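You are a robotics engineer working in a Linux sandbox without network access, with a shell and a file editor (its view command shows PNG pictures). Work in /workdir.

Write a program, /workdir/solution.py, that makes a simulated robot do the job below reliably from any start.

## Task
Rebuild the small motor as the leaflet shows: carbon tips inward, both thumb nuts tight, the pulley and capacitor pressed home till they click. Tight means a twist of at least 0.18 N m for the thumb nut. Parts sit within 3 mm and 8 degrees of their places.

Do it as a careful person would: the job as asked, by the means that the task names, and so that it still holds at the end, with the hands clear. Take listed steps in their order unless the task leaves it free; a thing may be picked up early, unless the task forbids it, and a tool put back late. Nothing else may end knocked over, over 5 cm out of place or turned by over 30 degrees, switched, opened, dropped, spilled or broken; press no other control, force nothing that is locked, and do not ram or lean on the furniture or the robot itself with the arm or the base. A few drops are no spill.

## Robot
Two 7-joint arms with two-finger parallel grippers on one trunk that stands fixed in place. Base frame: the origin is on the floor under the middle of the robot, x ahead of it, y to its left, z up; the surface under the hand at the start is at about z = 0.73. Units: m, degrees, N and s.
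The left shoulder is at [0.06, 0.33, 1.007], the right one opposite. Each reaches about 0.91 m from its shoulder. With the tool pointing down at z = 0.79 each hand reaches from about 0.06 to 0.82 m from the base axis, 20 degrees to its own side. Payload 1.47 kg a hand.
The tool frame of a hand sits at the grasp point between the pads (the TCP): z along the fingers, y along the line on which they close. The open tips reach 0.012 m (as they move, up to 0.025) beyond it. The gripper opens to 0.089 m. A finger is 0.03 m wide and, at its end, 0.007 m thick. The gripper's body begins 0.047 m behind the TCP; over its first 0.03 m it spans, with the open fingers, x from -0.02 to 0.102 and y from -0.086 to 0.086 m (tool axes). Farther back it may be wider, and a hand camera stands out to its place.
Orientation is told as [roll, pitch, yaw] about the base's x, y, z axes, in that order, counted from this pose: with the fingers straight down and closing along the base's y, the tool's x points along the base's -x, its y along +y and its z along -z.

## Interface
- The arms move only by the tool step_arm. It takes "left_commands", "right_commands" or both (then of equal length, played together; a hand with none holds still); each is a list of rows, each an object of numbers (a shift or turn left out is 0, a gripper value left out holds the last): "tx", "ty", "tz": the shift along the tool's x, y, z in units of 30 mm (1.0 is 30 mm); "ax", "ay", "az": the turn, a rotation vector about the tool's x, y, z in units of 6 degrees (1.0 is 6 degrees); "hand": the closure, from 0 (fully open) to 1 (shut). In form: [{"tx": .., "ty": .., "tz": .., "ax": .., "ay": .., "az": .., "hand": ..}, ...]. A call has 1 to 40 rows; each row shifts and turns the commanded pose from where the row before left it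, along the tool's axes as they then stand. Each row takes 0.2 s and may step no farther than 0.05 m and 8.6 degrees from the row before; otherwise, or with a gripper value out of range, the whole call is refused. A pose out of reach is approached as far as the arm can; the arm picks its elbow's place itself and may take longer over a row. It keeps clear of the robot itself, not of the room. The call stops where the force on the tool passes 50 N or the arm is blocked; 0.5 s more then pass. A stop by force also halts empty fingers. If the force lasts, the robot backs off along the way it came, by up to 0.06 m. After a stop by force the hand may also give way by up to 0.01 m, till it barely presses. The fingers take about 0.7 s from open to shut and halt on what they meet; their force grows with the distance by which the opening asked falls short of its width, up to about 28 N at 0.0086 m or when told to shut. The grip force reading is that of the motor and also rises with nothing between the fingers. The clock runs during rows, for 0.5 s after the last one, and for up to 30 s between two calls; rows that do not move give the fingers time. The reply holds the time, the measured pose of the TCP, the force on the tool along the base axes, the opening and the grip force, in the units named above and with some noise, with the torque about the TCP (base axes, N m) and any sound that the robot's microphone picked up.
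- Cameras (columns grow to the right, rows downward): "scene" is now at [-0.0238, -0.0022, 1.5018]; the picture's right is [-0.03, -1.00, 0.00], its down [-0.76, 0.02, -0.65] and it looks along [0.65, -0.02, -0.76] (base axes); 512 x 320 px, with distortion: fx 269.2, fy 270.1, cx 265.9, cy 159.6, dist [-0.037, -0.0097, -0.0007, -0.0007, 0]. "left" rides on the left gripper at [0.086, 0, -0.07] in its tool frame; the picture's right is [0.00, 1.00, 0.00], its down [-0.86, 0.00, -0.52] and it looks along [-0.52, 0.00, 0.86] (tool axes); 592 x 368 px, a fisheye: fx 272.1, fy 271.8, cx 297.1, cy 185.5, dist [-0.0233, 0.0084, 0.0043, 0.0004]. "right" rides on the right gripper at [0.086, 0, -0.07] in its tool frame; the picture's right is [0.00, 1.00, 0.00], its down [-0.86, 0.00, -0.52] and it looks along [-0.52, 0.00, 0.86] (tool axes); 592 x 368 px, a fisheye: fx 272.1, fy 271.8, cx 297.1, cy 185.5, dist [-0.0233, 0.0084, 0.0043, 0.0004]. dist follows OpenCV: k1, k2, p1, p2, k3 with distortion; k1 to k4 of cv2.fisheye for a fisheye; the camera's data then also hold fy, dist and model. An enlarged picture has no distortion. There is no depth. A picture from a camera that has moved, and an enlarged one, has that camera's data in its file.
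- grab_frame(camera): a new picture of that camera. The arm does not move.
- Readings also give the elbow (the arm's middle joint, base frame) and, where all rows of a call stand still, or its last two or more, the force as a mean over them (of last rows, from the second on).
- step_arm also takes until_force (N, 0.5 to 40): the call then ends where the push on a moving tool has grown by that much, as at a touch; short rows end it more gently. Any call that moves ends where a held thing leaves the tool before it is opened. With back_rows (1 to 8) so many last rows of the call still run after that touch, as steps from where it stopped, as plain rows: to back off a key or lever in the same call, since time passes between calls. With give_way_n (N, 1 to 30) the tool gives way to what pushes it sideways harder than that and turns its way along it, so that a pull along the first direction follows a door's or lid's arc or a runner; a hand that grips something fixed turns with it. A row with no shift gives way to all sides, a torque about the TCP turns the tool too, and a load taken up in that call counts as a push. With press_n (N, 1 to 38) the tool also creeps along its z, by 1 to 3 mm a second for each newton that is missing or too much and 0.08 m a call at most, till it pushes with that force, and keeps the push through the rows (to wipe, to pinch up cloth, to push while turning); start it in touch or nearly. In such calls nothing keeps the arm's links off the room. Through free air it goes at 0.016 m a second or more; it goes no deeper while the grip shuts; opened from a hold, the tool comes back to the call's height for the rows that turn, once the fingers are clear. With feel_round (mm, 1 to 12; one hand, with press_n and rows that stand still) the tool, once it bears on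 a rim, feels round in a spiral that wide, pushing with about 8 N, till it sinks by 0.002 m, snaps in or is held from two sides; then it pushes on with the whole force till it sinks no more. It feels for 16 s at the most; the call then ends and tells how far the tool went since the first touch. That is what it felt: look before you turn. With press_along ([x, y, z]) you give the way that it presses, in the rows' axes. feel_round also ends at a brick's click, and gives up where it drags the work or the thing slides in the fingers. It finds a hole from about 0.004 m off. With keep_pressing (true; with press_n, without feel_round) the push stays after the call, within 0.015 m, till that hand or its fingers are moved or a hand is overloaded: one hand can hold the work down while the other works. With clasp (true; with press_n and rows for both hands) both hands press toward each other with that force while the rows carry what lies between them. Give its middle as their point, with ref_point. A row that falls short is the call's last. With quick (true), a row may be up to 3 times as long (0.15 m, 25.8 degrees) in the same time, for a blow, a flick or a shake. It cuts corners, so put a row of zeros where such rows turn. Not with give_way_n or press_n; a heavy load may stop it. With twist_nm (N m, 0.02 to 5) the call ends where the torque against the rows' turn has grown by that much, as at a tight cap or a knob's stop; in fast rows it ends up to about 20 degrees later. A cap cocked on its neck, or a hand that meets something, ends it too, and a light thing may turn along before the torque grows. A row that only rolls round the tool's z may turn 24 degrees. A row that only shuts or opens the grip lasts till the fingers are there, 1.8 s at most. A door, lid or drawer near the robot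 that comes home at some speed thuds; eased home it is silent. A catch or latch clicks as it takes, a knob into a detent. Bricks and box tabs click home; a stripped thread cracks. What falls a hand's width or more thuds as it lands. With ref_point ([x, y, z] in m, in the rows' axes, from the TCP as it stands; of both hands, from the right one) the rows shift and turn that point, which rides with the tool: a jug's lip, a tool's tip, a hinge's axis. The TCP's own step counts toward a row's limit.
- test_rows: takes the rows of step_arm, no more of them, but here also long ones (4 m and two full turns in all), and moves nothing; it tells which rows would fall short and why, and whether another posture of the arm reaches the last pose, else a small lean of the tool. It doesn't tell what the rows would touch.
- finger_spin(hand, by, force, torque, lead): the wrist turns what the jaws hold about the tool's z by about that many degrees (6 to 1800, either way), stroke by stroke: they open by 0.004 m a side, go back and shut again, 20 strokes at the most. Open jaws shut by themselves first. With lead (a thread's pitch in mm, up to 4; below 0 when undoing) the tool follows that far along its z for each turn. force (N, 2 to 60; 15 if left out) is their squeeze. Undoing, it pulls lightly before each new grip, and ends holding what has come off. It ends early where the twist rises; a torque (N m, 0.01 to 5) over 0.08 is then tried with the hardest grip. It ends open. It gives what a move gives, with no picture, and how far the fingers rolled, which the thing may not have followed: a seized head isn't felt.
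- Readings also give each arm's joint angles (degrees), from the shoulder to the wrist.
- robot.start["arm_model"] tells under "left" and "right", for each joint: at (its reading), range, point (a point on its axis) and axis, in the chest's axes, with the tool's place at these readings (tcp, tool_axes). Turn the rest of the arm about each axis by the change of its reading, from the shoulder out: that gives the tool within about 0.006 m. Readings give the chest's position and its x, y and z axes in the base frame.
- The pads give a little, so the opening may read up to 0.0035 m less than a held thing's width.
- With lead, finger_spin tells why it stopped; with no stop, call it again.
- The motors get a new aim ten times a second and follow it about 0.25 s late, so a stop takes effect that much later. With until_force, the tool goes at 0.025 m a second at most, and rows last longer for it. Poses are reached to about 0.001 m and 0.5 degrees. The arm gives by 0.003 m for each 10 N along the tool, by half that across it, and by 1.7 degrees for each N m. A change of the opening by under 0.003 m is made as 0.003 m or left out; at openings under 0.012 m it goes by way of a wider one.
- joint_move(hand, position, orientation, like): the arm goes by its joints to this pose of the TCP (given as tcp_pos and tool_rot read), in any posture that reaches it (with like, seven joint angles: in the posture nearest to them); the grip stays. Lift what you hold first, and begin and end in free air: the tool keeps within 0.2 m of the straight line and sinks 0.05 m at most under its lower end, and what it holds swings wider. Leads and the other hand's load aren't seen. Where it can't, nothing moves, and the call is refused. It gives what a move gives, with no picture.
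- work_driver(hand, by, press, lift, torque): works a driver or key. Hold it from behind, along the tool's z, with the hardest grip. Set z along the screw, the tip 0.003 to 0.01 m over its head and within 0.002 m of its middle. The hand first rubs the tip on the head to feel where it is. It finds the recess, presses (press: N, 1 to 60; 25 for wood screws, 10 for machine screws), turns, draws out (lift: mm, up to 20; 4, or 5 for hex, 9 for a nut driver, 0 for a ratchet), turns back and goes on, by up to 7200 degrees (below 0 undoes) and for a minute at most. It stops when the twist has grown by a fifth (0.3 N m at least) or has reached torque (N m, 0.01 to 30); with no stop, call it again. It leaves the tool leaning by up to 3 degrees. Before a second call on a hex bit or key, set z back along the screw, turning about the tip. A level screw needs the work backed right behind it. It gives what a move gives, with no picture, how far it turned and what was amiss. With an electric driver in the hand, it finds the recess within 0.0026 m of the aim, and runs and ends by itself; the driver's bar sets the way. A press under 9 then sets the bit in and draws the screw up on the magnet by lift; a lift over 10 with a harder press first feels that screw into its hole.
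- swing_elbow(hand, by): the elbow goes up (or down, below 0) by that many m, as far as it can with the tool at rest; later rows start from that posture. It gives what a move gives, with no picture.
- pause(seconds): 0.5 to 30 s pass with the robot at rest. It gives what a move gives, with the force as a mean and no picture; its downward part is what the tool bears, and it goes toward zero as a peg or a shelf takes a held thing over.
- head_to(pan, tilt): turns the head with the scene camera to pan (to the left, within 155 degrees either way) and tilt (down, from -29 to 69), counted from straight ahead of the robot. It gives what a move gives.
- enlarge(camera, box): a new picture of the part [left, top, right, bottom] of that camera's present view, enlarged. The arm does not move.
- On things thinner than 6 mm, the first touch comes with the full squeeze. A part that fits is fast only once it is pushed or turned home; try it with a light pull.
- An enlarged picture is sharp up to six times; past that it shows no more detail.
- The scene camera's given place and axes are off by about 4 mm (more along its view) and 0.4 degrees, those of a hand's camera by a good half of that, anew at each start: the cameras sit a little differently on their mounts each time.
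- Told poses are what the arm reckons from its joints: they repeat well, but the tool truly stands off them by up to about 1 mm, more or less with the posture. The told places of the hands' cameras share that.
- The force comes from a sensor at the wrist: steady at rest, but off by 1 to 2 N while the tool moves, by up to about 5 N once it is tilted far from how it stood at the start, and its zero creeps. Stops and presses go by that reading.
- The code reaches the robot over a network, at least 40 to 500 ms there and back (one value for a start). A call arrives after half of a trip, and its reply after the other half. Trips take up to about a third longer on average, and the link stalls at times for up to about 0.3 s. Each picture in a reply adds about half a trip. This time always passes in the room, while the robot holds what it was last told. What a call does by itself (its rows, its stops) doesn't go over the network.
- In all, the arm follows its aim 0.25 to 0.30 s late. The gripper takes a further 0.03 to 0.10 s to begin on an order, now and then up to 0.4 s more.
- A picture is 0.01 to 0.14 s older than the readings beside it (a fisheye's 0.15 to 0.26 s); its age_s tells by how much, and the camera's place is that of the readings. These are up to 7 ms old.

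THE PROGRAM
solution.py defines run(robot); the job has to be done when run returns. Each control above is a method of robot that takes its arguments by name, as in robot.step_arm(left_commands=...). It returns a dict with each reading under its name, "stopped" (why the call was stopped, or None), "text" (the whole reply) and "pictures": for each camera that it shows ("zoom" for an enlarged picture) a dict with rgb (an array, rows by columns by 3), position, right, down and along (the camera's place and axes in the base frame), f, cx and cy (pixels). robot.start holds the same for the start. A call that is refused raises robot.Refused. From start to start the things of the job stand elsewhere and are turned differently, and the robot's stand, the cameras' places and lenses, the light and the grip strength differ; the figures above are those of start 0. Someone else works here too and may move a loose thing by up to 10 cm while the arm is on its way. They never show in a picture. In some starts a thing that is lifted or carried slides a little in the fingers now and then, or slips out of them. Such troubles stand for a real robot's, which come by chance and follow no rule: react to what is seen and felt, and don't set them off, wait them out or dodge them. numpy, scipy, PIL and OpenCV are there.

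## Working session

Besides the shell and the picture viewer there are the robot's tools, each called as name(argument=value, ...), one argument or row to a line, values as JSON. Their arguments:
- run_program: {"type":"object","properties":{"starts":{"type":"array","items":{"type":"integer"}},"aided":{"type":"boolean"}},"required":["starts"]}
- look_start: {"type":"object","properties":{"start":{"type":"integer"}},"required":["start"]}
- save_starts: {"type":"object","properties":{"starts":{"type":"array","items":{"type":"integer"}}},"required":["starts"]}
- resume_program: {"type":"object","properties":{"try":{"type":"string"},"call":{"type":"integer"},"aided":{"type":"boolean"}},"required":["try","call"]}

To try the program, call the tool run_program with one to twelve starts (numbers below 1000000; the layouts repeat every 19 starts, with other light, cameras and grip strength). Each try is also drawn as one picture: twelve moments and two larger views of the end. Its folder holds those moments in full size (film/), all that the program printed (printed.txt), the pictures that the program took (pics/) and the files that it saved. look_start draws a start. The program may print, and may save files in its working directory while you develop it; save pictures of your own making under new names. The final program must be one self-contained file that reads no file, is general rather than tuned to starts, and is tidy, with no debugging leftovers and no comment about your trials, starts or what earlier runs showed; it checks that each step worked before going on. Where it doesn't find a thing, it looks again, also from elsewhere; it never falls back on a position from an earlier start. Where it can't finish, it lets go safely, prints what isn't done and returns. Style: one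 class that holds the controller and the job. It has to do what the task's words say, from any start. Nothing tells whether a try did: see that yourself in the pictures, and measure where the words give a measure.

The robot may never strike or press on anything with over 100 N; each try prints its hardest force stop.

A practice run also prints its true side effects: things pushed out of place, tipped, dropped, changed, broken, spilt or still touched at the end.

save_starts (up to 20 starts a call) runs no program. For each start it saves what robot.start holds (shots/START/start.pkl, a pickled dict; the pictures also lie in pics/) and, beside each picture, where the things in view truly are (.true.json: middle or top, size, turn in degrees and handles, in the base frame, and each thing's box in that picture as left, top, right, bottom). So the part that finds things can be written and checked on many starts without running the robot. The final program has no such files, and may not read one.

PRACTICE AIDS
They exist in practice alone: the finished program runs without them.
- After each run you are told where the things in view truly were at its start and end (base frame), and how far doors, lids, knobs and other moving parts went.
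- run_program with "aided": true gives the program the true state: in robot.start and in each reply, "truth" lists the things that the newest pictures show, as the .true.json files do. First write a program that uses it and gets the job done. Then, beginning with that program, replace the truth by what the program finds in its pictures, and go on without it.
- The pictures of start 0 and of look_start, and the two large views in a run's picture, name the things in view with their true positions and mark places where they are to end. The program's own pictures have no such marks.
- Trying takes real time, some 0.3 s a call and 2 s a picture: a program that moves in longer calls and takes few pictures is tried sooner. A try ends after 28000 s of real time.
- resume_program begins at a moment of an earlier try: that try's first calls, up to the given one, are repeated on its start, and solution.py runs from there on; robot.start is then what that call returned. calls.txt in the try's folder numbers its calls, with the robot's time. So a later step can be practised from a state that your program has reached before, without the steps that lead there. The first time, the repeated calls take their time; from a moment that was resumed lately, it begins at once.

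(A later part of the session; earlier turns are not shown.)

```bash
cd /workdir && cat dev/a_geom.py dev/b_shapes.py
```

```text
import functools
import itertools
from types import SimpleNamespace

import cv2
import numpy as np
from scipy import ndimage, optimize
from scipy.spatial.transform import Rotation

X, Y, Z = np.eye(3)
FINGERS_DOWN = np.diag([-1.0, 1.0, -1.0])


# ---------------------------------------------------------------- geometry

def norm(v):
    return np.linalg.norm(v, axis=-1)


def unit(v):
    v = np.asarray(v, float)
    return v / np.maximum(norm(v), 1e-12)[..., None]


def turn(axis, degrees):
    return Rotation.from_rotvec(unit(axis) * degrees, degrees=True).as_matrix()


def rotvec(R):
    return Rotation.from_matrix(R).as_rotvec(degrees=True)


def angle_between(a, b):
    return np.degrees(np.arccos(np.clip(np.sum(unit(a) * unit(b), -1), -1, 1)))


def pose(position=(0, 0, 0), R=None):
    T = np.eye(4)
    T[:3, 3] = position
    if R is not None:
        T[:3, :3] = R
    return T


def inverse(T):
    return pose(-T[:3, :3].T @ T[:3, 3], T[:3, :3].T)


def carry(T, points):
    return np.asarray(points, float) @ T[:3, :3].T + T[:3, 3]


def shifted(T, by):
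    return pose(T[:3, 3] + by, T[:3, :3])


def nudged(T, step):
    """T shifted by step[:3] (mm) and turned about its origin by step[3:] (radians)."""
    return pose(T[:3, 3] + step[:3], Rotation.from_rotvec(step[3:]).as_matrix() @ T[:3, :3])


def difference(T, T0):
    """The step that nudges T0 to T."""
    return np.r_[T[:3, 3] - T0[:3, 3], np.radians(rotvec(T[:3, :3] @ T0[:3, :3].T))]


def aligning(a, b):
    """The least rotation that takes direction a to direction b."""
    axis = np.cross(unit(a), unit(b))
    if norm(axis) < 1e-9:
        axis = np.cross(a, X if abs(a[0]) < 0.9 else Y)
    return turn(axis, angle_between(a, b))


def tool_frame(yaw, lean):
    """Fingers down, then leant towards the camera's side by lean, then turned by yaw."""
    return turn(Z, yaw) @ turn(Y, lean) @ FINGERS_DOWN
# ---------------------------------------------------------------- shapes
# A shape is a list of features: convex solids, edges that show in pictures, and painted surface points.

# Each paint's mean and spread of log(red / green), log(blue / green) and log brightness, counted from the table's.
COLOURS = {
    "green": ((0.00, 0.00, -0.20), (0.06, 0.06, 0.50)), "wood": ((0.35, -0.16, 0.25), (0.05, 0.055, 0.45)),
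    "paper": ((0.22, 0.00, 0.70), (0.07, 0.10, 0.35)),
    "black": ((0.22, 0.02, -0.95), (0.11, 0.11, 0.35)), "grey": ((0.21, 0.06, 0.25), (0.05, 0.06, 0.35)),
    "steel": ((0.22, 0.03, 0.25), (0.07, 0.08, 0.50)), "brass": ((0.47, -0.78, -0.05), (0.12, 0.26, 0.55)),
    "copper": ((0.85, -0.47, -0.20), (0.17, 0.20, 0.55)), "red": ((0.80, 0.00, 0.00), (0.17, 0.08, 0.45)),
    "brown": ((0.58, -0.12, -0.15), (0.07, 0.08, 0.45)), "blue": ((-0.20, 0.65, 0.00), (0.22, 0.24, 0.60)),
    "cream": ((0.235, -0.07, 0.35), (0.035, 0.05, 0.35)), "iron": ((0.26, -0.03, -0.25), (0.07, 0.08, 0.35)),
}
PAINTS = list(COLOURS)


def circle_points(r, at=(0, 0), n=16, start=0.0, end=360.0):
    a = np.radians(start + (end - start) * (np.arange(n) + 0.5) / n)
    return np.c_[np.cos(a), np.sin(a)] * r + at


def rectangle(x0, x1, y0, y1):
    return np.array([[x0, y0], [x1, y0], [x1, y1], [x0, y1]], float)


def quartered(corners):
    """The outline of which these corners are the first quadrant."""
    q = np.array(corners, float)
    return np.vstack([q, q[::-1] * [-1, 1], -q, q[::-1] * [1, -1]])


def at_height(points, z):
    return np.c_[points, np.full(len(points), float(z))]


def line(p, q):
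    p, q = np.array(p, float), np.array(q, float)
    n = int(np.clip(norm(q - p) / 1.7 + 0.37, 2, 16))
    return [("edge", p + (q - p) * ((np.arange(n) + 0.7) / (n + 0.4))[:, None], np.tile(unit(q - p), (n, 1)))]


def rim(r, z, at=(0, 0), start=0.0, end=360.0):
    n = int(np.clip(r * 3.7, 14, 56) * (end - start) / 360 + 1.37)
    ring = circle_points(1.0, n=n, start=start, end=end)
    return [("edge", at_height(ring * r + at, z), at_height(ring[:, ::-1] * [-1, 1], 0))]


def contour(polygon, z):
    return sum((line([*p, z], [*q, z]) for p, q in zip(polygon, np.roll(polygon, -1, 0))), [])


def uprights(corners, z0, z1):
    return sum((line([*p, z0], [*p, z1]) for p in corners), [])


def flanks(r, z0, z1, at=(0, 0)):
    """The two outlines of a cylinder, which depend on where it is seen from."""
    return [("flank", np.array([*at, r, z0, z1], float))]


def solid(polygon, z0, z1, paint=None, lid=None):
    return [("solid", np.array(polygon, float), z0, z1, paint, lid or paint)]


def patch(points, z, paint, normal=1):
    return [("patch", at_height(points, z), np.tile(Z * normal, (len(points), 1)), paint)]


def block(polygon, z0, z1, paint):
    return solid(polygon, z0, z1, paint) + contour(polygon, z0) + contour(polygon, z1) + uprights(polygon, z0, z1)


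def cylinder(r, z0, z1, paint, at=(0, 0), lid=None, bevel=0.0):
    body = solid(circle_points(r - bevel, at, 16 if r > 8 else 8), z0, z1, paint, lid)
    return body + rim(r - bevel, z0, at) + rim(r - bevel, z1, at) + flanks(r, z0, z1, at)


def prism_planes(polygon, z0, z1):
    """Outward normals and offsets of a convex prism, repeated up to 18 planes."""
    middle = polygon.mean(0)
    side = np.roll(polygon, -1, 0) - polygon
    normals = unit(side[:, ::-1] * [1, -1])
    normals *= np.sign(np.sum(normals * (polygon - middle), 1))[:, None]
    planes = np.vstack([np.c_[normals, np.zeros(len(side)), np.sum(normals * polygon, 1)], [0, 0, 1, z1], [0, 0, -1, -z0]])
    return planes[np.arange(18) % len(planes)]


def prism_skin(polygon, z0, z1, step):
    """Points on a convex prism, their normals, and whether they lie on its upper face."""
    planes = prism_planes(polygon, z0, z1)
    points, normals = [], []
    heights = np.linspace(z0, z1, int((z1 - z0) / step + 0.99) + 1)
    for p, q, plane in zip(polygon, np.roll(polygon, -1, 0), planes):
        n = int(norm(q - p) / step + 0.99)
        for z in heights:
            points.append(at_height(p + (q - p) * (np.arange(n) / n)[:, None], z))
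            normals.append(np.tile(plane[:3], (n, 1)))
    low, high = polygon.min(0), polygon.max(0)
    grid = np.array(list(itertools.product(*(np.arange(a + step / 2, b, step) for a, b in zip(low, high))))).reshape(-1, 2)
    grid = grid[(grid @ planes[:len(polygon), :2].T - planes[:len(polygon), 3]).max(1) < -0.5]
    for z, sign in ((z0, -1), (z1, 1)):
        points.append(at_height(grid, z))
        normals.append(np.tile(Z * sign, (len(grid), 1)))
    return np.vstack(points), np.vstack(normals)


def depth_in(planes, points):
    """How deep each point lies in each solid; below zero it is outside by at least that much."""
    return -(points @ planes[..., :3].reshape(-1, 3).T - planes[..., 3].ravel()).reshape(len(points), -1, 18).max(2)


def planes_at(T, planes):
    normals = planes[..., :3] @ T[:3, :3].T
    return np.concatenate([normals, (planes[..., 3] + normals @ T[:3, 3])[..., None]], -1)


def hidden(points, eye, planes, slack=0.2):
    """Whether the line from each point to the eye passes through one of the solids."""
    if not len(planes) or not len(points):
        return np.zeros(len(points), bool)
    flat = planes.reshape(-1, 4).astype(np.float32)
    start = points.astype(np.float32) @ flat[:, :3].T - flat[:, 3] + slack
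    rate = eye.astype(np.float32) @ flat[:, :3].T - flat[:, 3] + slack - start
    rate[np.abs(rate) < 1e-6] = 1e-6
    crossing = -start / rate
    shape = (len(points), len(planes), 18)
    enters = np.where(rate < 0, crossing, 0).reshape(shape).max(2)
    leaves = np.where(rate > 0, crossing, 1).reshape(shape).min(2)
    return (enters < leaves).any(1)


def build(features, step=3.0, mark=None, rests=()):
    of = lambda kind: [f[1:] for f in features if f[0] == kind]
    planes = np.array([prism_planes(*s[:3]) for s in of("solid")])
    skin, painted = [], [(p, n, np.full(len(p), PAINTS.index(paint))) for p, n, paint in of("patch")]
    for polygon, z0, z1, paint, lid in of("solid"):
        points, normals = prism_skin(polygon, z0, z1, step)
        outside = depth_in(planes, points + 0.3 * normals).max(1) < 0
        skin.append(points[outside])
        upper = normals[:, 2] > 0.5
        inner = (normals[:, 2] != 0) | ((points[:, 2] > z0) & (points[:, 2] < z1))
        for mask, colour in ((~upper, paint), (upper, lid)):
            if colour in PAINTS:
                keep = mask & outside & inner
                painted.append((points[keep], normals[keep], np.full(keep.sum(), PAINTS.index(colour))))
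    skin = np.vstack(skin)
    middle = (skin.min(0) + skin.max(0)) / 2
    stack = lambda rows, k, width: np.concatenate([r[k] for r in rows]) if rows else np.zeros((0, width))
    return SimpleNamespace(
        planes=planes, corners=[np.vstack([at_height(s[0], s[1]), at_height(s[0], s[2])]) for s in of("solid")], skin=skin, middle=middle, radius=norm(skin - middle).max(),
        edges=stack(of("edge"), 0, 3), tangents=stack(of("edge"), 1, 3), flanks=[f[0] for f in of("flank")],
        spots=stack(painted, 0, 3), spot_normals=stack(painted, 1, 3), paints=stack(painted, 2, 0), mark=mark, rests=rests)


def outline(shape, eye):
    """Edge points and their tangents, with the cylinders' flanks as they show from the eye (shape's frame)."""
    points, tangents = [shape.edges], [shape.tangents]
    for x, y, r, z0, z1 in shape.flanks:
        towards = eye[:2] - (x, y)
        spread = np.arccos(min(r / max(norm(towards), 1e-6), 1.0))
        for a in np.arctan2(towards[1], towards[0]) + np.array([-spread, spread]):
            foot = x + r * np.cos(a), y + r * np.sin(a)
            _, along, direction = line([*foot, z0], [*foot, z1])[0]
            points.append(along)
            tangents.append(direction)
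    return np.vstack(points), np.vstack(tangents)
```

```bash
cd /workdir && cat dev/c_vision.py dev/d_parts.py
```

```text
# ---------------------------------------------------------------- pictures

def told_pose(picture):
    axes = Rotation.from_matrix(np.c_[picture["right"], picture["down"], picture["along"]]).as_matrix()
    return pose(np.array(picture["position"]) * 1000, axes)


def read_view(picture, mount=np.eye(4)):
    """A pinhole view; mount is the correction to the camera's told place."""
    told, rgb = told_pose(picture), np.asarray(picture["rgb"], np.float32)
    return SimpleNamespace(told=told, T=told @ mount, f=picture["f"], centre=np.array([picture["cx"], picture["cy"]]),
                           rgb=rgb, tint=table_tint(rgb), cache={}, blockers=np.zeros((0, 18, 4)))


def tones(rgb):
    level = np.log(np.maximum(rgb, 0) + 6)
    return np.stack([level[..., 0] - level[..., 1], level[..., 2] - level[..., 1], level.mean(-1)], -1)


def table_tint(rgb):
    """The tone that the table has in this picture, judged by the table itself or else by a board."""
    found = tones(cv2.resize(rgb, (96, 96), interpolation=cv2.INTER_AREA)).reshape(-1, 3)
    found = found[found[:, 2] > 3.7]
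    green = found[(found[:, 0] < -0.06) & (found[:, 1] < 0.05)]
    wood = found - (0.335, -0.14, 0.47)
    wood = wood[norm(wood[:, :2] - (-0.16, -0.17)) < 0.13]
    chosen = green if len(green) > 400 else wood
    if len(chosen) < 100:
        return np.array([-0.16, -0.17, 4.55])
    return np.median(chosen[chosen[:, 2] >= np.percentile(chosen[:, 2], 20)], 0)


def cropped(view, point, half, grain):
    """The part of the view within half (mm) of the point, at grain mm a pixel."""
    pixel, depth = project(view, point)
    zoom, size = depth / (view.f * grain), 2 * int(half / grain) + 1
    shift = (size - 1) / 2 - zoom * pixel
    source = blurred(view, 0.4 / zoom) if zoom < 0.7 else view.rgb
    rgb = cv2.warpAffine(source, np.c_[np.eye(2) * zoom, shift], (size, size), flags=cv2.INTER_CUBIC, borderMode=cv2.BORDER_REPLICATE)
    return SimpleNamespace(**{**vars(view), "f": view.f * zoom, "centre": view.centre * zoom + shift, "rgb": rgb, "cache": {}})


def project(view, points):
    """Pixels and depths of points."""
    local = (np.asarray(points, float) - view.T[:3, 3]) @ view.T[:3, :3]
    depth = np.maximum(local[..., 2], 1e-3)
    return view.centre + view.f * local[..., :2] / depth[..., None], depth


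def ray(view, pixels):
    flat = (np.asarray(pixels, float) - view.centre) / view.f
    return unit(np.concatenate([flat, np.ones(flat.shape[:-1] + (1,))], -1) @ view.T[:3, :3].T)


def raw_pixel(lens, T, point):
    """Where the point shows in the unenlarged picture of a camera at T."""
    local = carry(inverse(T), point)
    angle = np.radians(angle_between(local, Z))
    spread = angle if "fish" in lens.get("model", "") else np.tan(min(angle, 1.2))
    return np.array([lens["cx"], lens["cy"]]) + lens["f"] * spread * (1 + lens["dist"][0] * spread ** 2) * unit(local[:2])


def on_level(view, pixels, z):
    rays = ray(view, pixels)
    return view.T[:3, 3] + rays * ((z - view.T[2, 3]) / np.minimum(rays[..., 2:], -1e-3))


def in_frame(view, pixels, border=2):
    height, width = view.rgb.shape[:2]
    return (pixels >= border).all(-1) & (pixels < (width - 1 - border, height - 1 - border)).all(-1)


def blurred(view, sigma):
    sigma = 0.7 * 1.5 ** max(0, round(np.log(sigma / 0.7) / np.log(1.5)))
    if sigma not in view.cache:
        view.cache[sigma] = cv2.GaussianBlur(view.rgb, (0, 0), sigma)
    return view.cache[sigma]


def sample(image, pixels):
    flat = pixels.reshape(len(pixels), -1, 2).astype(np.float32)
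    values = cv2.remap(image, flat, None, cv2.INTER_LINEAR, borderMode=cv2.BORDER_REPLICATE)
    return values.reshape(pixels.shape[:-1] + image.shape[2:])


def image_normals(view, points, tangents):
    """Unit normals of the edges in the picture, and how little each edge is foreshortened."""
    pixels, depth = project(view, points)
    along = project(view, points + 0.1 * tangents)[0] - pixels
    return unit(along[:, ::-1] * [1, -1]), norm(along) * depth / (0.1 * view.f)


def seen_edges(shape, T, view, most=1000):
    """The shape's edge points and tangents (own frame), and which of them the view should show."""
    eye = carry(inverse(T), view.T[:3, 3])
    points, tangents = (thinned(values, most) for values in outline(shape, eye))
    world = carry(T, points)
    shown = in_frame(view, project(view, world)[0]) & (image_normals(view, world, tangents @ T[:3, :3].T)[1] > 0.25)
    shown[shown] = ~hidden(points[shown], eye, shape.planes)
    shown[shown] = ~hidden(world[shown], view.T[:3, 3], view.blockers)
    return points, tangents, shown


def find_edges(view, pixels, normals, reach):
    """For each pixel, the offset along its normal to the best edge within reach, and that edge's strength (0 to 1)."""
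    step = max(0.7, reach / 7)
    offsets = step * np.arange(-int(reach / step) - 2, int(reach / step) + 3)
    along = normals[:, ::-1] * [1, -1]
    lines = pixels[:, None, None] + offsets[:, None, None] * normals[:, None, None]
    strips = sample(blurred(view, step), lines + step * np.array([-3, -1.5, 0, 1.5, 3])[:, None] * along[:, None, None])
    profile = strips.mean(2)
    slope = norm(profile[:, 2:] - profile[:, :-2])
    unevenness = norm(strips[:, 1:-1, 3:].mean(2) - strips[:, 1:-1, :2].mean(2))
    contrast = np.maximum(slope - 0.3 * unevenness, 0) / (norm(profile[:, 1:-1]) + 60)
    peak = (slope[:, 1:-1] > slope[:, :-2]) & (slope[:, 1:-1] >= slope[:, 2:])
    strength = peak * np.clip((contrast[:, 1:-1] - 0.015) / 0.06, 0, 1)
    merit = strength * contrast[:, 1:-1] ** 0.35 * np.exp(-1.5 * (offsets[2:-2] / reach) ** 2)
    best, rows = merit.argmax(1), np.arange(len(pixels))
    before, top, after = (slope[rows, best + k] for k in range(3))
    fraction = np.clip(0.5 * (after - before) / np.maximum(2 * top - before - after, 1e-6), -0.5, 0.5)
    return offsets[2:-2][best] + fraction * step, strength[rows, best]


def pixel_rates(view, world, normals, origin):
    """How far each edge pixel moves along its normal for a shift (mm) or a turn about origin (radians)."""
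    pixels, depth = project(view, world)
    flat = (pixels - view.centre) / view.f
    by_shift = (np.c_[normals, -np.sum(normals * flat, 1)] * (view.f / depth)[:, None]) @ view.T[:3, :3].T
    return np.c_[by_shift, np.cross(world - origin, by_shift)]


def belief(shift, tilt, spin=None):
    """The information of a pose known to within these spreads (mm, degrees)."""
    spreads = np.r_[np.broadcast_to(shift, 3), np.radians([tilt, tilt, tilt if spin is None else spin])]
    return np.diag(spreads ** -2.0)


def belief_about(frame, T, shift, turns):
    """The information of the pose T, given spreads along and about the axes of another frame, at that frame's origin."""
    back = frame[:3, :3].T
    rates = np.block([[back, back @ np.cross(np.eye(3), T[:3, 3] - frame[:3, 3])], [np.zeros((3, 3)), back]])
    return rates.T @ np.diag(np.r_[shift, np.radians(turns)] ** -2.0) @ rates


def fit_pose(shape, T, views, reaches=(3.0, 1.5, 0.8, 0.5), prior=None, anchor=None):
    """Pull the shape's edges onto those in the views; reaches are the search widths (mm), round by round."""
    prior = belief(10, 20) if prior is None else prior
    anchor = T if anchor is None else anchor
    information, support = prior, []
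    for reach in reaches:
        seen = [(view, *seen_edges(shape, T, view)) for view in views]
        for _ in range(3):
            rates, offsets, weights, widths, support = [], [], [], [], []
            for view, points, tangents, shown in seen:
                if shown.sum() < 8:
                    support.append(0.0)
                    continue
                world = carry(T, points[shown])
                pixels, depth = project(view, world)
                normals = image_normals(view, world, tangents[shown] @ T[:3, :3].T)[0]
                scale = view.f / np.median(depth)
                width = max(2.2, reach * scale)
                offset, strength = find_edges(view, pixels, normals, width)
                support.append(np.mean(np.minimum(2 * strength, 1) * (np.abs(offset) < max(1.1, 0.35 * scale))))
                rates.append(pixel_rates(view, world, normals, T[:3, 3]))
                offsets.append(offset)
                weights.append(strength * min(1.0, 60 / shown.sum()))
                widths.append(np.full(len(offset), width))
            if not rates:
                return SimpleNamespace(T=T, support=0.0, supports=support, information=prior)
            J, r, w, width = np.vstack(rates), *(np.concatenate(a) for a in (offsets, weights, widths))
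            step = np.zeros(6)
            for _ in range(3):
                robust = w / (1 + ((r - J @ step) / (0.3 * width)) ** 2) ** 2 / (0.25 * width) ** 2
                information = J.T @ (J * robust[:, None]) + prior
                step = np.linalg.solve(information, J.T @ (robust * r) - prior @ difference(T, anchor))
            T = nudged(T, step)
    return SimpleNamespace(T=T, support=float(np.mean(support)), supports=support, information=information)


def loosened(information, spread):
    """The information left once a further error, given as a covariance, is allowed for."""
    return np.linalg.inv(np.linalg.inv(information) + spread)


def merged(T, information, other, other_information):
    """The pose that best suits two estimates, and its information."""
    total = information + other_information
    return nudged(T, np.linalg.solve(total, other_information @ difference(other, T))), total


def surprise(T, information, other, other_information):
    """By how many spreads two estimates differ."""
    step = difference(other, T)
    return np.sqrt(step @ loosened(information, np.linalg.inv(other_information)) @ step)


def calibrate(sightings, priors):
    """A camera's mount correction and the poses of fixed things, from sightings (name, view, fit) and priors (pose, information)."""
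    names = list(priors)
    whiteners = [np.linalg.cholesky(loosened(fit.information, np.linalg.inv(belief(0.25, 0.08)))).T for _, _, fit in sightings]

    def unpack(x):
        return nudged(np.eye(4), x[0]), {name: nudged(priors[name][0], step) for name, step in zip(names, x[1:])}

    def misfit(x):
        x = x.reshape(-1, 6)
        mount, poses = unpack(x)
        errors = [W @ difference(view.told @ mount @ inverse(view.T) @ fit.T, poses[name])
                  for (name, view, fit), W in zip(sightings, whiteners)]
        errors += [np.sqrt(priors[name][1]) @ step for name, step in zip(names, x[1:])]
        return np.concatenate(errors + [np.sqrt(belief(3.5, 0.35)) @ x[0]])

    scale = np.tile([1, 1, 1, 0.003, 0.003, 0.003], len(names) + 1)
    return unpack(optimize.least_squares(misfit, 0 * scale, loss="soft_l1", x_scale=scale).x.reshape(-1, 6))
# ---------------------------------------------------------------- the things of the job
# Each part has its origin in the middle of its underside and z up, as it sits in the motor.
# The base and the boards have theirs in the middle of the upper face, x to the right and y to the back.

STUDS = ((-40, 0), (40, 0))
STUD_TOP = 124.6
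TABLE = 730.0
CLIP = (56, -42)


def base_features():
    f = solid(quartered([(74.45, 52), (67, 59.5)]), -12, 0) + contour(rectangle(-65.05, -14.95, -53.9, -31.75), 0)
    f += patch(circle_points(8, (-55, -43), 6), 0, "paper") + patch(circle_points(8, (-25, -43), 6), 0, "paper")
    for z, s in itertools.product((0, -11.7), (1, -1)):
        f += line((-62, s * 59.5, z), (62, s * 59.5, z)) + line((s * 74.45, -47, z), (s * 74.45, 47, z))
    for k, (a, b) in enumerate(((1, 1), (-1, 1), (-1, -1), (1, -1))):
        f += rim(12.3, 0, (a * 62.15, b * 47.2), 90 * k, 90 * k + 90)
    f += cylinder(15.4, 0, 6, None, CLIP) + rim(12.75, 6, CLIP) + cylinder(20.7, 0, 4, None) + rim(15.45, 4)
    for stud, post in zip(STUDS, ((0, 41), (0, -41))):
        f += cylinder(7.95, 0, 15.8, None, stud) + cylinder(4.9, 0, 15.8, None, post)
        f += solid(circle_points(3, stud, 8), 16, STUD_TOP - 0.5) + rim(3, 107, stud) + rim(1.9, STUD_TOP, stud)
        f += flanks(3, 16, 60, stud) + flanks(3, 60, 107, stud) + flanks(3, 107, STUD_TOP - 1, stud)
    return f


def board_features(side):
    """A board with its pegs and rails; side is 1 for the left one and -1 for the right one."""
    f = solid(rectangle(-130, 130, -140, 140), -9, 0, "wood") + contour(rectangle(-55, 55, -134, -118), 0)
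    for s, a in itertools.product((1, -1), (-1, 0)):
        f += line((130 * a, 140 * s, 0), (130 * a + 130, 140 * s, 0)) + line((130 * s, 140 * a, 0), (130 * s, 140 * a + 140, 0))
    pegs = [(90 * side, 45, 2.5, 10), (90 * side, -10, 2.5, 10), (90 * side, -75, 7, 3), (90 * side, -75, 4.5, 12)]
    rails = [(-89, -55), (-41, -55)]
    if side < 0:
        pegs += [(-20, 87, 23, 38), (80, 87, 4.5, 11)] + [(x, -50, r, h) for x in (-20, 30) for r, h in ((5.5, 8), (2.5, 16))]
        rails = [(16, 7), (68, 7)]
    for x, y, r, h in pegs:
        f += solid(circle_points(r, (x, y), 8), 0, h)
    for x, y in rails:
        f += solid(rectangle(x - 3, x + 3, y - 20, y + 20), 0, 8)
    return f


def leaflet_features():
    """A leaning card on its stand, with x to the back, y up and z along its width."""
    f = solid([(0, 0), (126, 270), (200, 0)], -210, 210, "paper")
    for a, b in itertools.pairwise((-210, -70, 70, 210)):
        f += line((0, 1, a), (0, 1, b)) + line((125, 269, a), (125, 269, b))
    for z, a in itertools.product((-210, 210), (0, 0.5)):
        f += line((125 * a, 269 * a, z), (125 * (a + 0.5), 269 * (a + 0.5), z))
    return f


def bearing_features():
    f = cylinder(14.97, 0.1, 8.9, "steel", lid="none", bevel=0.1)
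    for z, normal in ((0.1, -1), (8.9, 1)):
        f += rim(12.44, z) + rim(7.73, z) + rim(5.17, z) + patch(circle_points(10.1), z, "red", normal)
    return f


def plate_features():
    cross = quartered([(50, 11), (22, 11), (11, 22), (11, 46.05)])
    f = contour(cross, 0.1) + contour(cross, 4.9) + rim(12.45, 4.9) + rim(12.45, 0.1)
    for s, stud in zip((1, -1), STUDS):
        f += solid(rectangle(s * 12, s * 50, -11, 11), 0, 5, "brown") + solid(rectangle(-11, 11, s * 12, s * 46.05), 0, 5, "brown")
        f += solid([(s * 22, 11), (s * 11, 22), (s * 9, 9)], 0, 5) + solid([(s * 22, -11), (s * 11, -22), (s * 9, -9)], 0, 5)
        f += solid(rectangle(-9.3, 9.3, s * 15.2, s * 45.42), 5, 8.86, "brown") + rim(3.4, 4.9, stud) + rim(3.4, 0.1, stud)
        f += contour(rectangle(-9.39, 9.39, s * 15.24, s * 45.42), 8.86) + contour(rectangle(-7.4, 7.4, s * 16.9, s * 43.65), 8.86)
    return f


def holder_features():
    """The carbon tip points along +y."""
    f = block(rectangle(-5.92, 5.92, -11.8, 11.8), 0.2, 14.65, "brass") + block(rectangle(-3.54, 3.54, 12.2, 18.56), 6.68, 12.3, "black")
    return f + solid(rectangle(-5.05, 5.05, -10.75, -5.05), 15, 16.8, "black") + contour(rectangle(-5.05, 5.05, -10.75, -5.05), 16.8)


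def sleeve_features():
    return cylinder(6.98, 0.05, 29.95, "black", bevel=0.16) + rim(4.46, 0.05) + rim(4.46, 29.95)


def stator_features():
    core = quartered([(47.85, 8.92), (23.85, 28.93)])
    f = solid(core, 11, 35) + contour(core, 11.13) + contour(core, 34.87) + uprights(core, 11, 35)
    for z, normal in ((11.05, -1), (34.95, 1)):
        f += rim(20.15, z) + sum((rim(3.5, z, stud) + patch(circle_points(6.5, stud, 8), z, "iron", normal) for stud in STUDS), [])
    for s, (z0, z1, end) in itertools.product((1, -1), ((0, 11, -0.1), (35, 46, 46.1))):
        f += contour(rectangle(-3.2, 3.2, s * 21.2, s * 28.93), end)
        for k in (1, -1):
            f += solid([(0, s * 22), (0, s * 28.93), (k * 12, s * 26.5), (k * 19, s * 20.15), (k * 14, s * 15.5)], z0, z1, "copper")
    return f


def rotor_features():
    f = cylinder(5, 0.3, 8.2, None) + cylinder(7, 8.2, 19, None) + cylinder(10, 19, 35, "copper")
    f += solid(circle_points(14), 40, 50.5, "copper") + cylinder(19.5, 50.5, 75, "iron") + solid(circle_points(15), 75, 85, "copper")
    f += solid(circle_points(6.9, n=8), 85, 89) + rim(6.9, 89) + rim(17.25, 78) + solid(circle_points(4.95, n=8), 89, 139.5, "steel")
    return f + flanks(4.95, 89, 116) + flanks(4.95, 116, 139.5) + rim(4.95, 139.5) + rim(3.45, 141)


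def fan_features():
    f = cylinder(27.1, 0.2, 1.4, "cream") + cylinder(9.05, 1.4, 10.6, "cream") + rim(5.25, 10.6) + rim(5.25, 0.2)
    for a in range(0, 360, 30):
        R = turn(Z, a)
        f += solid(rectangle(9, 26.8, -0.5, 0.5) @ R[:2, :2].T, 1.4, 10.3)
        f += sum((line(R @ (10, y, 10), R @ (26, y, 10)) for y in (-0.75, 0.75)), [])
    return f


def bracket_features():
    flange = quartered([(50.85, 8.9), (12, 21.87)])
    f = solid(flange, 0, 8, "grey") + contour(flange, 0.1) + contour(flange, 7.9) + cylinder(19.85, 7.9, 13.1, "grey") + rim(16.33, 13.1)
    return f + sum((rim(3.5, z, stud) for stud in STUDS for z in (0.1, 7.9)), []) + rim(11.5, 0.1)


def washer_features():
    return cylinder(9.8, 0.05, 1.95, "steel") + rim(3.45, 0.05) + rim(3.45, 1.95)


def nut_features():
    return cylinder(7.4, 0.3, 6.25, "brass") + cylinder(12.63, 6.25, 15.9, "brass") + rim(3.45, 16) + rim(3.45, 0.2)


def capacitor_features():
    f = solid(circle_points(12.47), 0.5, 18.95, "blue") + solid(circle_points(12.47), 18.95, 31.15, "paper")
    f += solid(circle_points(12.47), 31.15, 41, "blue", "grey") + flanks(12.47, 1, 40.6)
    return f + sum((rim(r, z) for r, z in ((11.75, 0), (12.47, 1), (12.47, 18.95), (12.47, 31.15), (12.47, 40.6), (10.5, 42))), [])


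def pulley_features():
    return cylinder(9, 0.2, 5.8, "black") + cylinder(14.87, 5.8, 19.7, "black", bevel=0.05) + rim(6, 0)


# How a part can lie at rest, and after how many degrees about the upright it looks the same again.
UPRIGHT, OVERTURNED, LYING = np.eye(3), turn(X, 180), turn(Y, 90)
ROUND = 0

SHAPES = {
    "base": build(base_features(), 6),
    "left board": build(board_features(1), 20),
    "right board": build(board_features(-1), 20),
    "leaflet": build(leaflet_features(), 25),
    "bearing": build(bearing_features(), mark="red", rests=[(UPRIGHT, ROUND)]),
    "plate": build(plate_features(), mark="brown", rests=[(UPRIGHT, 180), (OVERTURNED, 180)]),
    "holder": build(holder_features(), 2, mark="brass",
                    rests=[(UPRIGHT, 360), (LYING, 360), (LYING.T, 360), (turn(X, 173), 360), (turn(X, 90), 360)]),
    "sleeve": build(sleeve_features(), mark="black", rests=[(UPRIGHT, ROUND), (LYING, 180)]),
    "stator": build(stator_features(), 4, mark="copper", rests=[(UPRIGHT, 180), (turn(X, 90), 180)]),
    "rotor": build(rotor_features(), 4, mark="copper", rests=[(UPRIGHT, ROUND), (LYING, 360)]),
    "fan": build(fan_features(), mark="cream", rests=[(UPRIGHT, 30), (OVERTURNED, 30)]),
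    "bracket": build(bracket_features(), mark="grey", rests=[(UPRIGHT, 180), (OVERTURNED, 180)]),
    "washer": build(washer_features(), 2, mark="steel", rests=[(UPRIGHT, ROUND)]),
    "nut": build(nut_features(), mark="brass", rests=[(UPRIGHT, ROUND), (OVERTURNED, ROUND), (LYING, 360)]),
    "capacitor": build(capacitor_features(), mark="blue", rests=[(UPRIGHT, ROUND), (OVERTURNED, ROUND), (LYING, 360)]),
    "pulley": build(pulley_features(), mark="black", rests=[(UPRIGHT, ROUND), (OVERTURNED, ROUND), (LYING, 360)]),
}
```

```bash
cd /workdir && cat dev/e_find.py
```

```text
# ---------------------------------------------------------------- finding things

def paint_map(view, paint):
    """For each pixel, how surely it shows this paint and not the table or a board."""
    if paint not in view.cache:
        if "tones" not in view.cache:
            view.cache["tones"] = (tones(blurred(view, 0.7)) - view.tint).astype(np.float32)
        likeness = {name: np.exp(-0.5 * np.sum(((view.cache["tones"] - COLOURS[name][0]) / COLOURS[name][1]) ** 2, -1))
                    for name in {paint, "green", "wood"}}
        view.cache[paint] = (likeness[paint] / (sum(likeness.values()) + 0.1)).astype(np.float32)
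    return view.cache[paint]


def edge_field(view, sigma):
    """The direction of the edges near each pixel, as a vector at twice their angle."""
    image = blurred(view, 0.7)
    gx, gy = (cv2.Sobel(image, cv2.CV_32F, *order) / 8 / (norm(image)[..., None] + 60) for order in ((1, 0), (0, 1)))
    field = np.dstack([np.sum(gx * gx - gy * gy, 2), np.sum(2 * gx * gy, 2), np.sum(gx * gx + gy * gy, 2)])
    field = cv2.GaussianBlur(field / np.sqrt(field[..., 2:] + 1e-5), (0, 0), sigma)
    return field[..., :2] / (field[..., 2:] + 0.015)


def thinned(values, most):
    return values[np.linspace(0, len(values) - 1, most).astype(int)] if len(values) > most else values


def seen_spots(shape, T, view):
    """Pixels and paints of the shape's surface as the view should show it, each paint weighed by its area."""
    eye = carry(inverse(T), view.T[:3, 3])
    facing = np.sum(unit(eye - shape.spots) * shape.spot_normals, 1)
    chosen = thinned(np.flatnonzero(facing > 0.2), 120)
    chosen = chosen[~hidden(shape.spots[chosen], eye, shape.planes)]
    world = carry(T, shape.spots[chosen])
    pixels, paints = project(view, world)[0], shape.paints[chosen]
    shown = in_frame(view, pixels, 0) & ~hidden(world, view.T[:3, 3], view.blockers)
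    weights = facing[chosen][shown] / np.sqrt(np.bincount(paints[shown], facing[chosen][shown])[paints[shown]])
    return pixels[shown], paints[shown], weights / max(weights.sum(), 1e-6)


def colour_match(shape, T, view):
    pixels, paints, weights = seen_spots(shape, T, view)
    columns, rows = np.round(pixels).astype(int).T
    return float(sum(paint_map(view, PAINTS[k])[rows, columns] @ (weights * (paints == k)) for k in set(paints)))


def spill(shape, T, view):
    """How much the shape's telling paint goes on beyond its outline, as it wouldn't round the real thing."""
    pixels, depth = project(view, carry(T, thinned(shape.skin, 300)))
    mask = np.zeros(view.rgb.shape[:2], np.uint8)
    cv2.fillConvexPoly(mask, cv2.convexHull(np.round(pixels).astype(np.int32)), 1)
    away = cv2.distanceTransform(1 - mask, cv2.DIST_L2, 3) * depth.mean() / view.f
    ring = np.argwhere((away > 2) & (away < 5))
    if not len(ring):
        return 0.0
    ring = thinned(ring, 150)
    shown = ~hidden(view.T[:3, 3] + ray(view, ring[:, ::-1]) * (depth.max() + 60), view.T[:3, 3], view.blockers)
    return float(np.mean(paint_map(view, shape.mark)[tuple(ring.T)] * shown))


def attitudes(shape):
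    """The rotations in which the shape may rest on a level top."""
    return [turn(Z, yaw) @ R for R, period in shape.rests for yaw in np.arange(0, max(period, 1), 7.5)]


def tipped(R, yaws=(-12, 0, 12)):
    """R and the rotations near it in which a part leans on an edge, a peg or another part."""
    return [R] + [turn(turn(Z, way) @ X, tilt) @ turn(Z, yaw) @ R for tilt in (13, 28) for way in range(0, 360, 45) for yaw in yaws]


def grain_for(shape):
    return float(max(np.clip(shape.radius / 22, 0.7, 1.8), shape.radius / 45))


def match_templates(shape, view, point, level, spread, rotations, keep=3):
    """The poses within spread of the point, resting at this level, whose outlines and colours suit the view best."""
    grain = grain_for(shape)
    crop = cropped(view, point, 1.25 * shape.radius + spread + 4, grain)
    size, reach = len(crop.rgb), int(spread / grain)
    field = edge_field(crop, 1.1).reshape(-1, 2)
    field = field[:, 0] + 1j * field[:, 1]
    steps = np.array(list(itertools.product(range(-reach, reach + 1), repeat=2)))
    steps = steps[norm(steps) <= reach + 0.5]
    index = lambda pixels: np.clip(np.round(pixels).astype(int) @ (1, size) + (steps @ (1, size))[:, None], 0, size * size - 1)
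    middle, found = np.full(2, (size - 1) / 2), []
    for R in rotations:
        height = level - np.min((shape.skin - shape.middle) @ R[2])
        T = pose(on_level(crop, middle, height) - R @ shape.middle, R)
        points, tangents, shown = seen_edges(shape, T, crop, 260)
        if shown.sum() < 10:
            continue
        world = carry(T, points[shown])
        normals = image_normals(crop, world, tangents[shown] @ R.T)[0] @ (1, 1j)
        scores = (field[index(project(crop, world)[0])] @ np.conj(normals ** 2).astype(np.complex64)).real / (len(world) + 8)
        pixels, paints, weights = seen_spots(shape, T, crop)
        for k in set(paints):
            scores += 0.6 * paint_map(crop, PAINTS[k]).ravel()[index(pixels[paints == k])] @ weights[paints == k]
        best = scores.argmax()
        found.append((scores[best], pose(on_level(crop, middle + steps[best], height) - R @ shape.middle, R)))
    chosen = []
    for _, T in sorted(found, key=lambda entry: -entry[0]):
        if len(chosen) < keep and all(norm(difference(T, other)[3:]) > 0.3 for other in chosen):
            chosen.append(T)
    return chosen


def blobs(shape, view, level):
    """Where the shape's telling paint stands out in the view: points at this level, the strongest first."""
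    scale = view.f / norm(on_level(view, view.centre, level) - view.T[:3, 3])
    paint = paint_map(view, shape.mark)
    sigma = max(1.0, 0.4 * min(shape.radius, 35) * scale)
    gathered = cv2.GaussianBlur(paint, (0, 0), sigma) - cv2.GaussianBlur(paint, (0, 0), 2.5 * sigma)
    rows, columns = np.nonzero((gathered == ndimage.maximum_filter(gathered, int(3 * sigma) | 1)) & (gathered > 0.08))
    return on_level(view, np.c_[columns, rows][np.argsort(-gathered[rows, columns])], level)


def judge(shape, T, view):
    """How well the view bears out this pose: about 1 for a clear match, under 0.7 for none."""
    crop = cropped(view, carry(T, shape.middle), 1.25 * shape.radius + 6, 0.7 * grain_for(shape))
    points, tangents, shown = seen_edges(shape, T, crop)
    world = carry(T, points[shown])
    inside = in_frame(view, project(view, world)[0])
    if inside.sum() < 10:
        return 0.0
    normals = image_normals(crop, world, tangents[shown] @ T[:3, :3].T)[0] @ (1, 1j)
    field = sample(edge_field(crop, 0.9), project(crop, world)[0][:, None])[:, 0] @ (1, 1j)
    edges = np.sum((field * np.conj(normals ** 2)).real * inside) / (len(world) + 8)
    return float(edges + 0.6 * colour_match(shape, T, crop) - (0.6 * spill(shape, T, crop) if shape.mark else 0))


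def settle(shape, T, view, prior):
    """A matched template drawn onto the picture's edges, and its score."""
    grain = grain_for(shape)
    crop = cropped(view, carry(T, shape.middle), 1.25 * shape.radius + 10, 0.5 * grain)
    T = fit_pose(shape, T, [crop], (2.5 * grain, 1.5 * grain, grain), prior).T
    return judge(shape, T, view), T


def table_outline(view, level):
    """The corners of the table top, which shows as the largest field of green and wood."""
    mask = (paint_map(view, "green") + paint_map(view, "wood") > 0.6).astype(np.uint8)
    _, labels, stats, _ = cv2.connectedComponentsWithStats(cv2.morphologyEx(mask, cv2.MORPH_OPEN, np.ones((3, 3))))
    green = np.bincount(labels.ravel(), (paint_map(view, "green") > 0.6).ravel())
    pixels = np.argwhere(np.isin(labels, 1 + np.flatnonzero(green[1:] > 0.1 * green[1:].max())))[:, ::-1]
    return cv2.boxPoints(cv2.minAreaRect(on_level(view, pixels, level)[:, :2].astype(np.float32)))


def find_fixtures(view, level):
    """The poses of the two boards, the base between them and the leaflet behind it; None where one doesn't show."""
    mask = cv2.morphologyEx((paint_map(view, "wood") > 0.5).astype(np.uint8), cv2.MORPH_OPEN, np.ones((5, 5)))
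    _, _, stats, middles = cv2.connectedComponentsWithStats(mask)
    table = table_outline(view, level)
    middles = [p for p in on_level(view, middles[1 + np.argsort(-stats[1:, 4])], level) if within(table, p) > 60][:2]
    if len(middles) < 2:
        return None
    left, right = sorted(middles, key=lambda p: -p[1])
    facing = [turn(Z, yaw) for yaw in np.arange(-135, -44, 3)]
    searches = {"left board": (left, 60, facing), "right board": (right, 60, facing),
                "base": ((left + right) / 2 + 40 * Z, 130, [turn(Z, yaw) for yaw in range(0, 360, 6)]),
                "leaflet": ((left + right) / 2 + (320, 0, 130), 260, [R @ turn(Z, 90) @ turn(X, 90) for R in facing])}
    found = {}
    for name, (point, spread, rotations) in searches.items():
        starts = match_templates(SHAPES[name], view, point, level, spread, rotations, 2)
        found[name] = max((settle(SHAPES[name], T, view, belief((15, 15, 0.5), 0.1, 5)) for T in starts), key=lambda entry: entry[0])
    return found


def within(polygon, point):
    """How far inside the polygon the point lies, seen from above."""
    return cv2.pointPolygonTest(np.asarray(polygon, np.float32), (float(point[0]), float(point[1])), True)


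def find_kind(shape, view, level_at, allowed):
    """Scores and poses of all that could be this part; level_at gives the height of the ground, allowed sifts places."""
    found, tried = [], []
    lift = min(shape.middle[2], 60 if shape.radius > 60 else 35)
    for seed in blobs(shape, view, level_at(on_level(view, view.centre, TABLE)) + lift):
        if len(tried) >= 14 or not allowed(seed) or any(norm(seed - other) < 0.5 * shape.radius for other in tried):
            continue
        tried.append(seed)
        for T in match_templates(shape, view, seed, level_at(seed), 0.6 * shape.radius + 3, attitudes(shape), 2):
            score, T = settle(shape, T, view, belief((8, 8, 1), 6, 8))
            if allowed(carry(T, shape.middle)):
                found.append((score, T))
    return found


def same_place(shape, T, other_shape, other_T, eye):
    """Whether two finds are two readings of one thing: they lie in one another, or in one line of sight."""
    middle, other = carry(T, shape.middle), carry(other_T, other_shape.middle)
    if norm(middle - other) > shape.radius + other_shape.radius + 10:
        return False
    inside = depth_in(planes_at(other_T, other_shape.planes), carry(T, thinned(shape.skin, 100))).max(1) > -0.5
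    aside = norm(np.cross(unit(middle - eye), other - middle))
    return inside.mean() > 0.35 or aside < 0.55 * min(shape.radius, other_shape.radius)


def sharp_fit(shape, T, view, prior, anchor=None, reaches=(2.0, 1.2, 0.7, 0.45)):
    """A pose fitted to a close view, with a score that counts colours and edges alike."""
    middle = carry(T, shape.middle)
    crop = cropped(view, middle, 1.25 * shape.radius + 8, max(shape.radius / 170, project(view, middle)[1] / view.f))
    fit = fit_pose(shape, T, [crop], reaches, prior, anchor)
    fit.score = 0.6 * judge(shape, fit.T, view) + 0.6 * fit.support
    return fit


def explained(shape, T, view):
    """The length (mm) of the picture's edges that the shape accounts for in this pose."""
    grain = 0.35 * grain_for(shape)
    crop = cropped(view, carry(T, shape.middle), 1.25 * shape.radius + 4, grain)
    ridges = cv2.Canny(np.uint8(110 * np.log1p(np.clip(blurred(crop, 1.0), 0, 255) / 30)), 14, 28, L2gradient=True)
    points, tangents, shown = seen_edges(shape, T, crop)
    ends = project(crop, carry(T, points[shown, None] + tangents[shown, None] * [[-1.2], [1.2]]))[0]
    mask = cv2.polylines(np.zeros_like(ridges), np.round(ends).astype(np.int32), False, 1, 3)
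    return grain * np.count_nonzero(ridges * mask)


def best_reading(shape, fits, view):
    """Of several fits to one thing, that which suits the view and leaves the least of it unexplained."""
    lengths = np.array([explained(shape, fit.T, view) for fit in fits])
    return fits[np.argmax([fit.score for fit in fits] + 0.8 * lengths / max(lengths.max(), 1))]


def locate(shape, view, point, level, spread):
    """The best fit of the shape within spread of the point in a close view; or None."""
    starts = match_templates(shape, view, point, level, spread, attitudes(shape), 4)
    for T in list(starts):
        turned = any(period for R, period in shape.rests if angle_between(R[2], T[2, :3]) < 45)
        starts += match_templates(shape, view, carry(T, shape.middle), level, 5, tipped(T[:3, :3], (-12, 0, 12) if turned else (0,)), 2)
    settled = sorted((settle(shape, T, view, belief(6, 12)) for T in starts), key=lambda entry: -entry[0])
    fits = [sharp_fit(shape, T, view, belief(6, 12)) for _, T in settled[:4]]
    if not fits:
        return None
    T = best_reading(shape, fits, view).T
    fits.append(sharp_fit(shape, levelled(shape, T, np.inf), view, belief(6, 3)))
    for axis in (X, Y, Z):
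        other_end = match_templates(shape, view, carry(T, shape.middle), carry(T, shape.skin)[:, 2].min(), 7, [T[:3, :3] @ turn(axis, 180)], 1)
        fits += [sharp_fit(shape, start, view, belief(6, 12)) for start in other_end]
    return best_reading(shape, fits, view)


def sight_spread(view, point, across, along):
    """The covariance of a point seen from the view; across is in mm, along a share of the distance."""
    sight = (point - view.T[:3, 3]) * along
    return np.outer(sight, sight) + across ** 2 * np.eye(3)


def trusted(shape, fit, view, along):
    """The information of a fit about the shape's middle, less what small errors of the shape and the camera spoil."""
    lever = np.eye(6)
    lever[:3, 3:] = np.cross(np.eye(3), fit.T[:3, :3] @ shape.middle).T
    spread = lever @ np.linalg.inv(fit.information) @ lever.T + np.diag([0, 0, 0, 1, 1, 1]) * (0.2 / shape.radius) ** 2
    spread[:3, :3] += sight_spread(view, carry(fit.T, shape.middle), 0.1, along)
    return np.linalg.inv(spread)


def follow_up(shape, T, view, spread):
    """The best fit of the shape in a close view, given its pose to within spread and a few degrees; or None."""
    starts = match_templates(shape, view, carry(T, shape.middle), carry(T, shape.skin)[:, 2].min(), spread, [T[:3, :3]], 1)
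    fits = [sharp_fit(shape, start, view, belief(6, 2.5), reaches=(2.5, 2.0, 1.2, 0.7, 0.45)) for start in (*starts, T)]
    return max(fits, key=lambda fit: fit.score)


def fit_held(shape, T, view, pinch):
    """The best fit of a part that may have swung or slid between the pads; pinch is their frame, with y across them."""
    swung = lambda angle: pinch @ pose(R=turn(Y, angle)) @ inverse(pinch) @ T
    refine = lambda start: sharp_fit(shape, start, view, belief_about(pinch, start, (3, 1, 3), (1.5, 5, 1.5)), reaches=(2.5, 2, 1.2, 0.7, 0.45))
    merit = lambda fit: fit.score + fit.support
    best = max((refine(swung(angle)) for angle in (0, -4, 4)), key=merit)
    if best.support < 0.7:
        rotations = [swung(angle)[:3, :3] for angle in range(-36, 37, 4)]
        starts = match_templates(shape, view, carry(T, shape.middle), carry(T, shape.skin)[:, 2].min(), 0.3 * shape.radius + 6, rotations)
        best = max([best] + [refine(start) for start in starts], key=merit)
    return best


def levelled(shape, T, most=0.9):
    """T set exactly as the shape rests on a level top, if that moves its rim by so many mm at most."""
    ups = [R[2] for R, _ in shape.rests] + [Z, -Z]
    if any(period == ROUND for _, period in shape.rests):
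        ups.append(unit(T[2, :3] * (1, 1, 0) + 1e-9))
    up = min(ups, key=lambda way: angle_between(way, T[2, :3]))
    if np.radians(angle_between(up, T[2, :3])) * shape.radius > most:
        return T
    middle = carry(T, shape.middle)
    return pose(middle, aligning(T[:3, :3] @ up, Z)) @ pose(-middle) @ T
```

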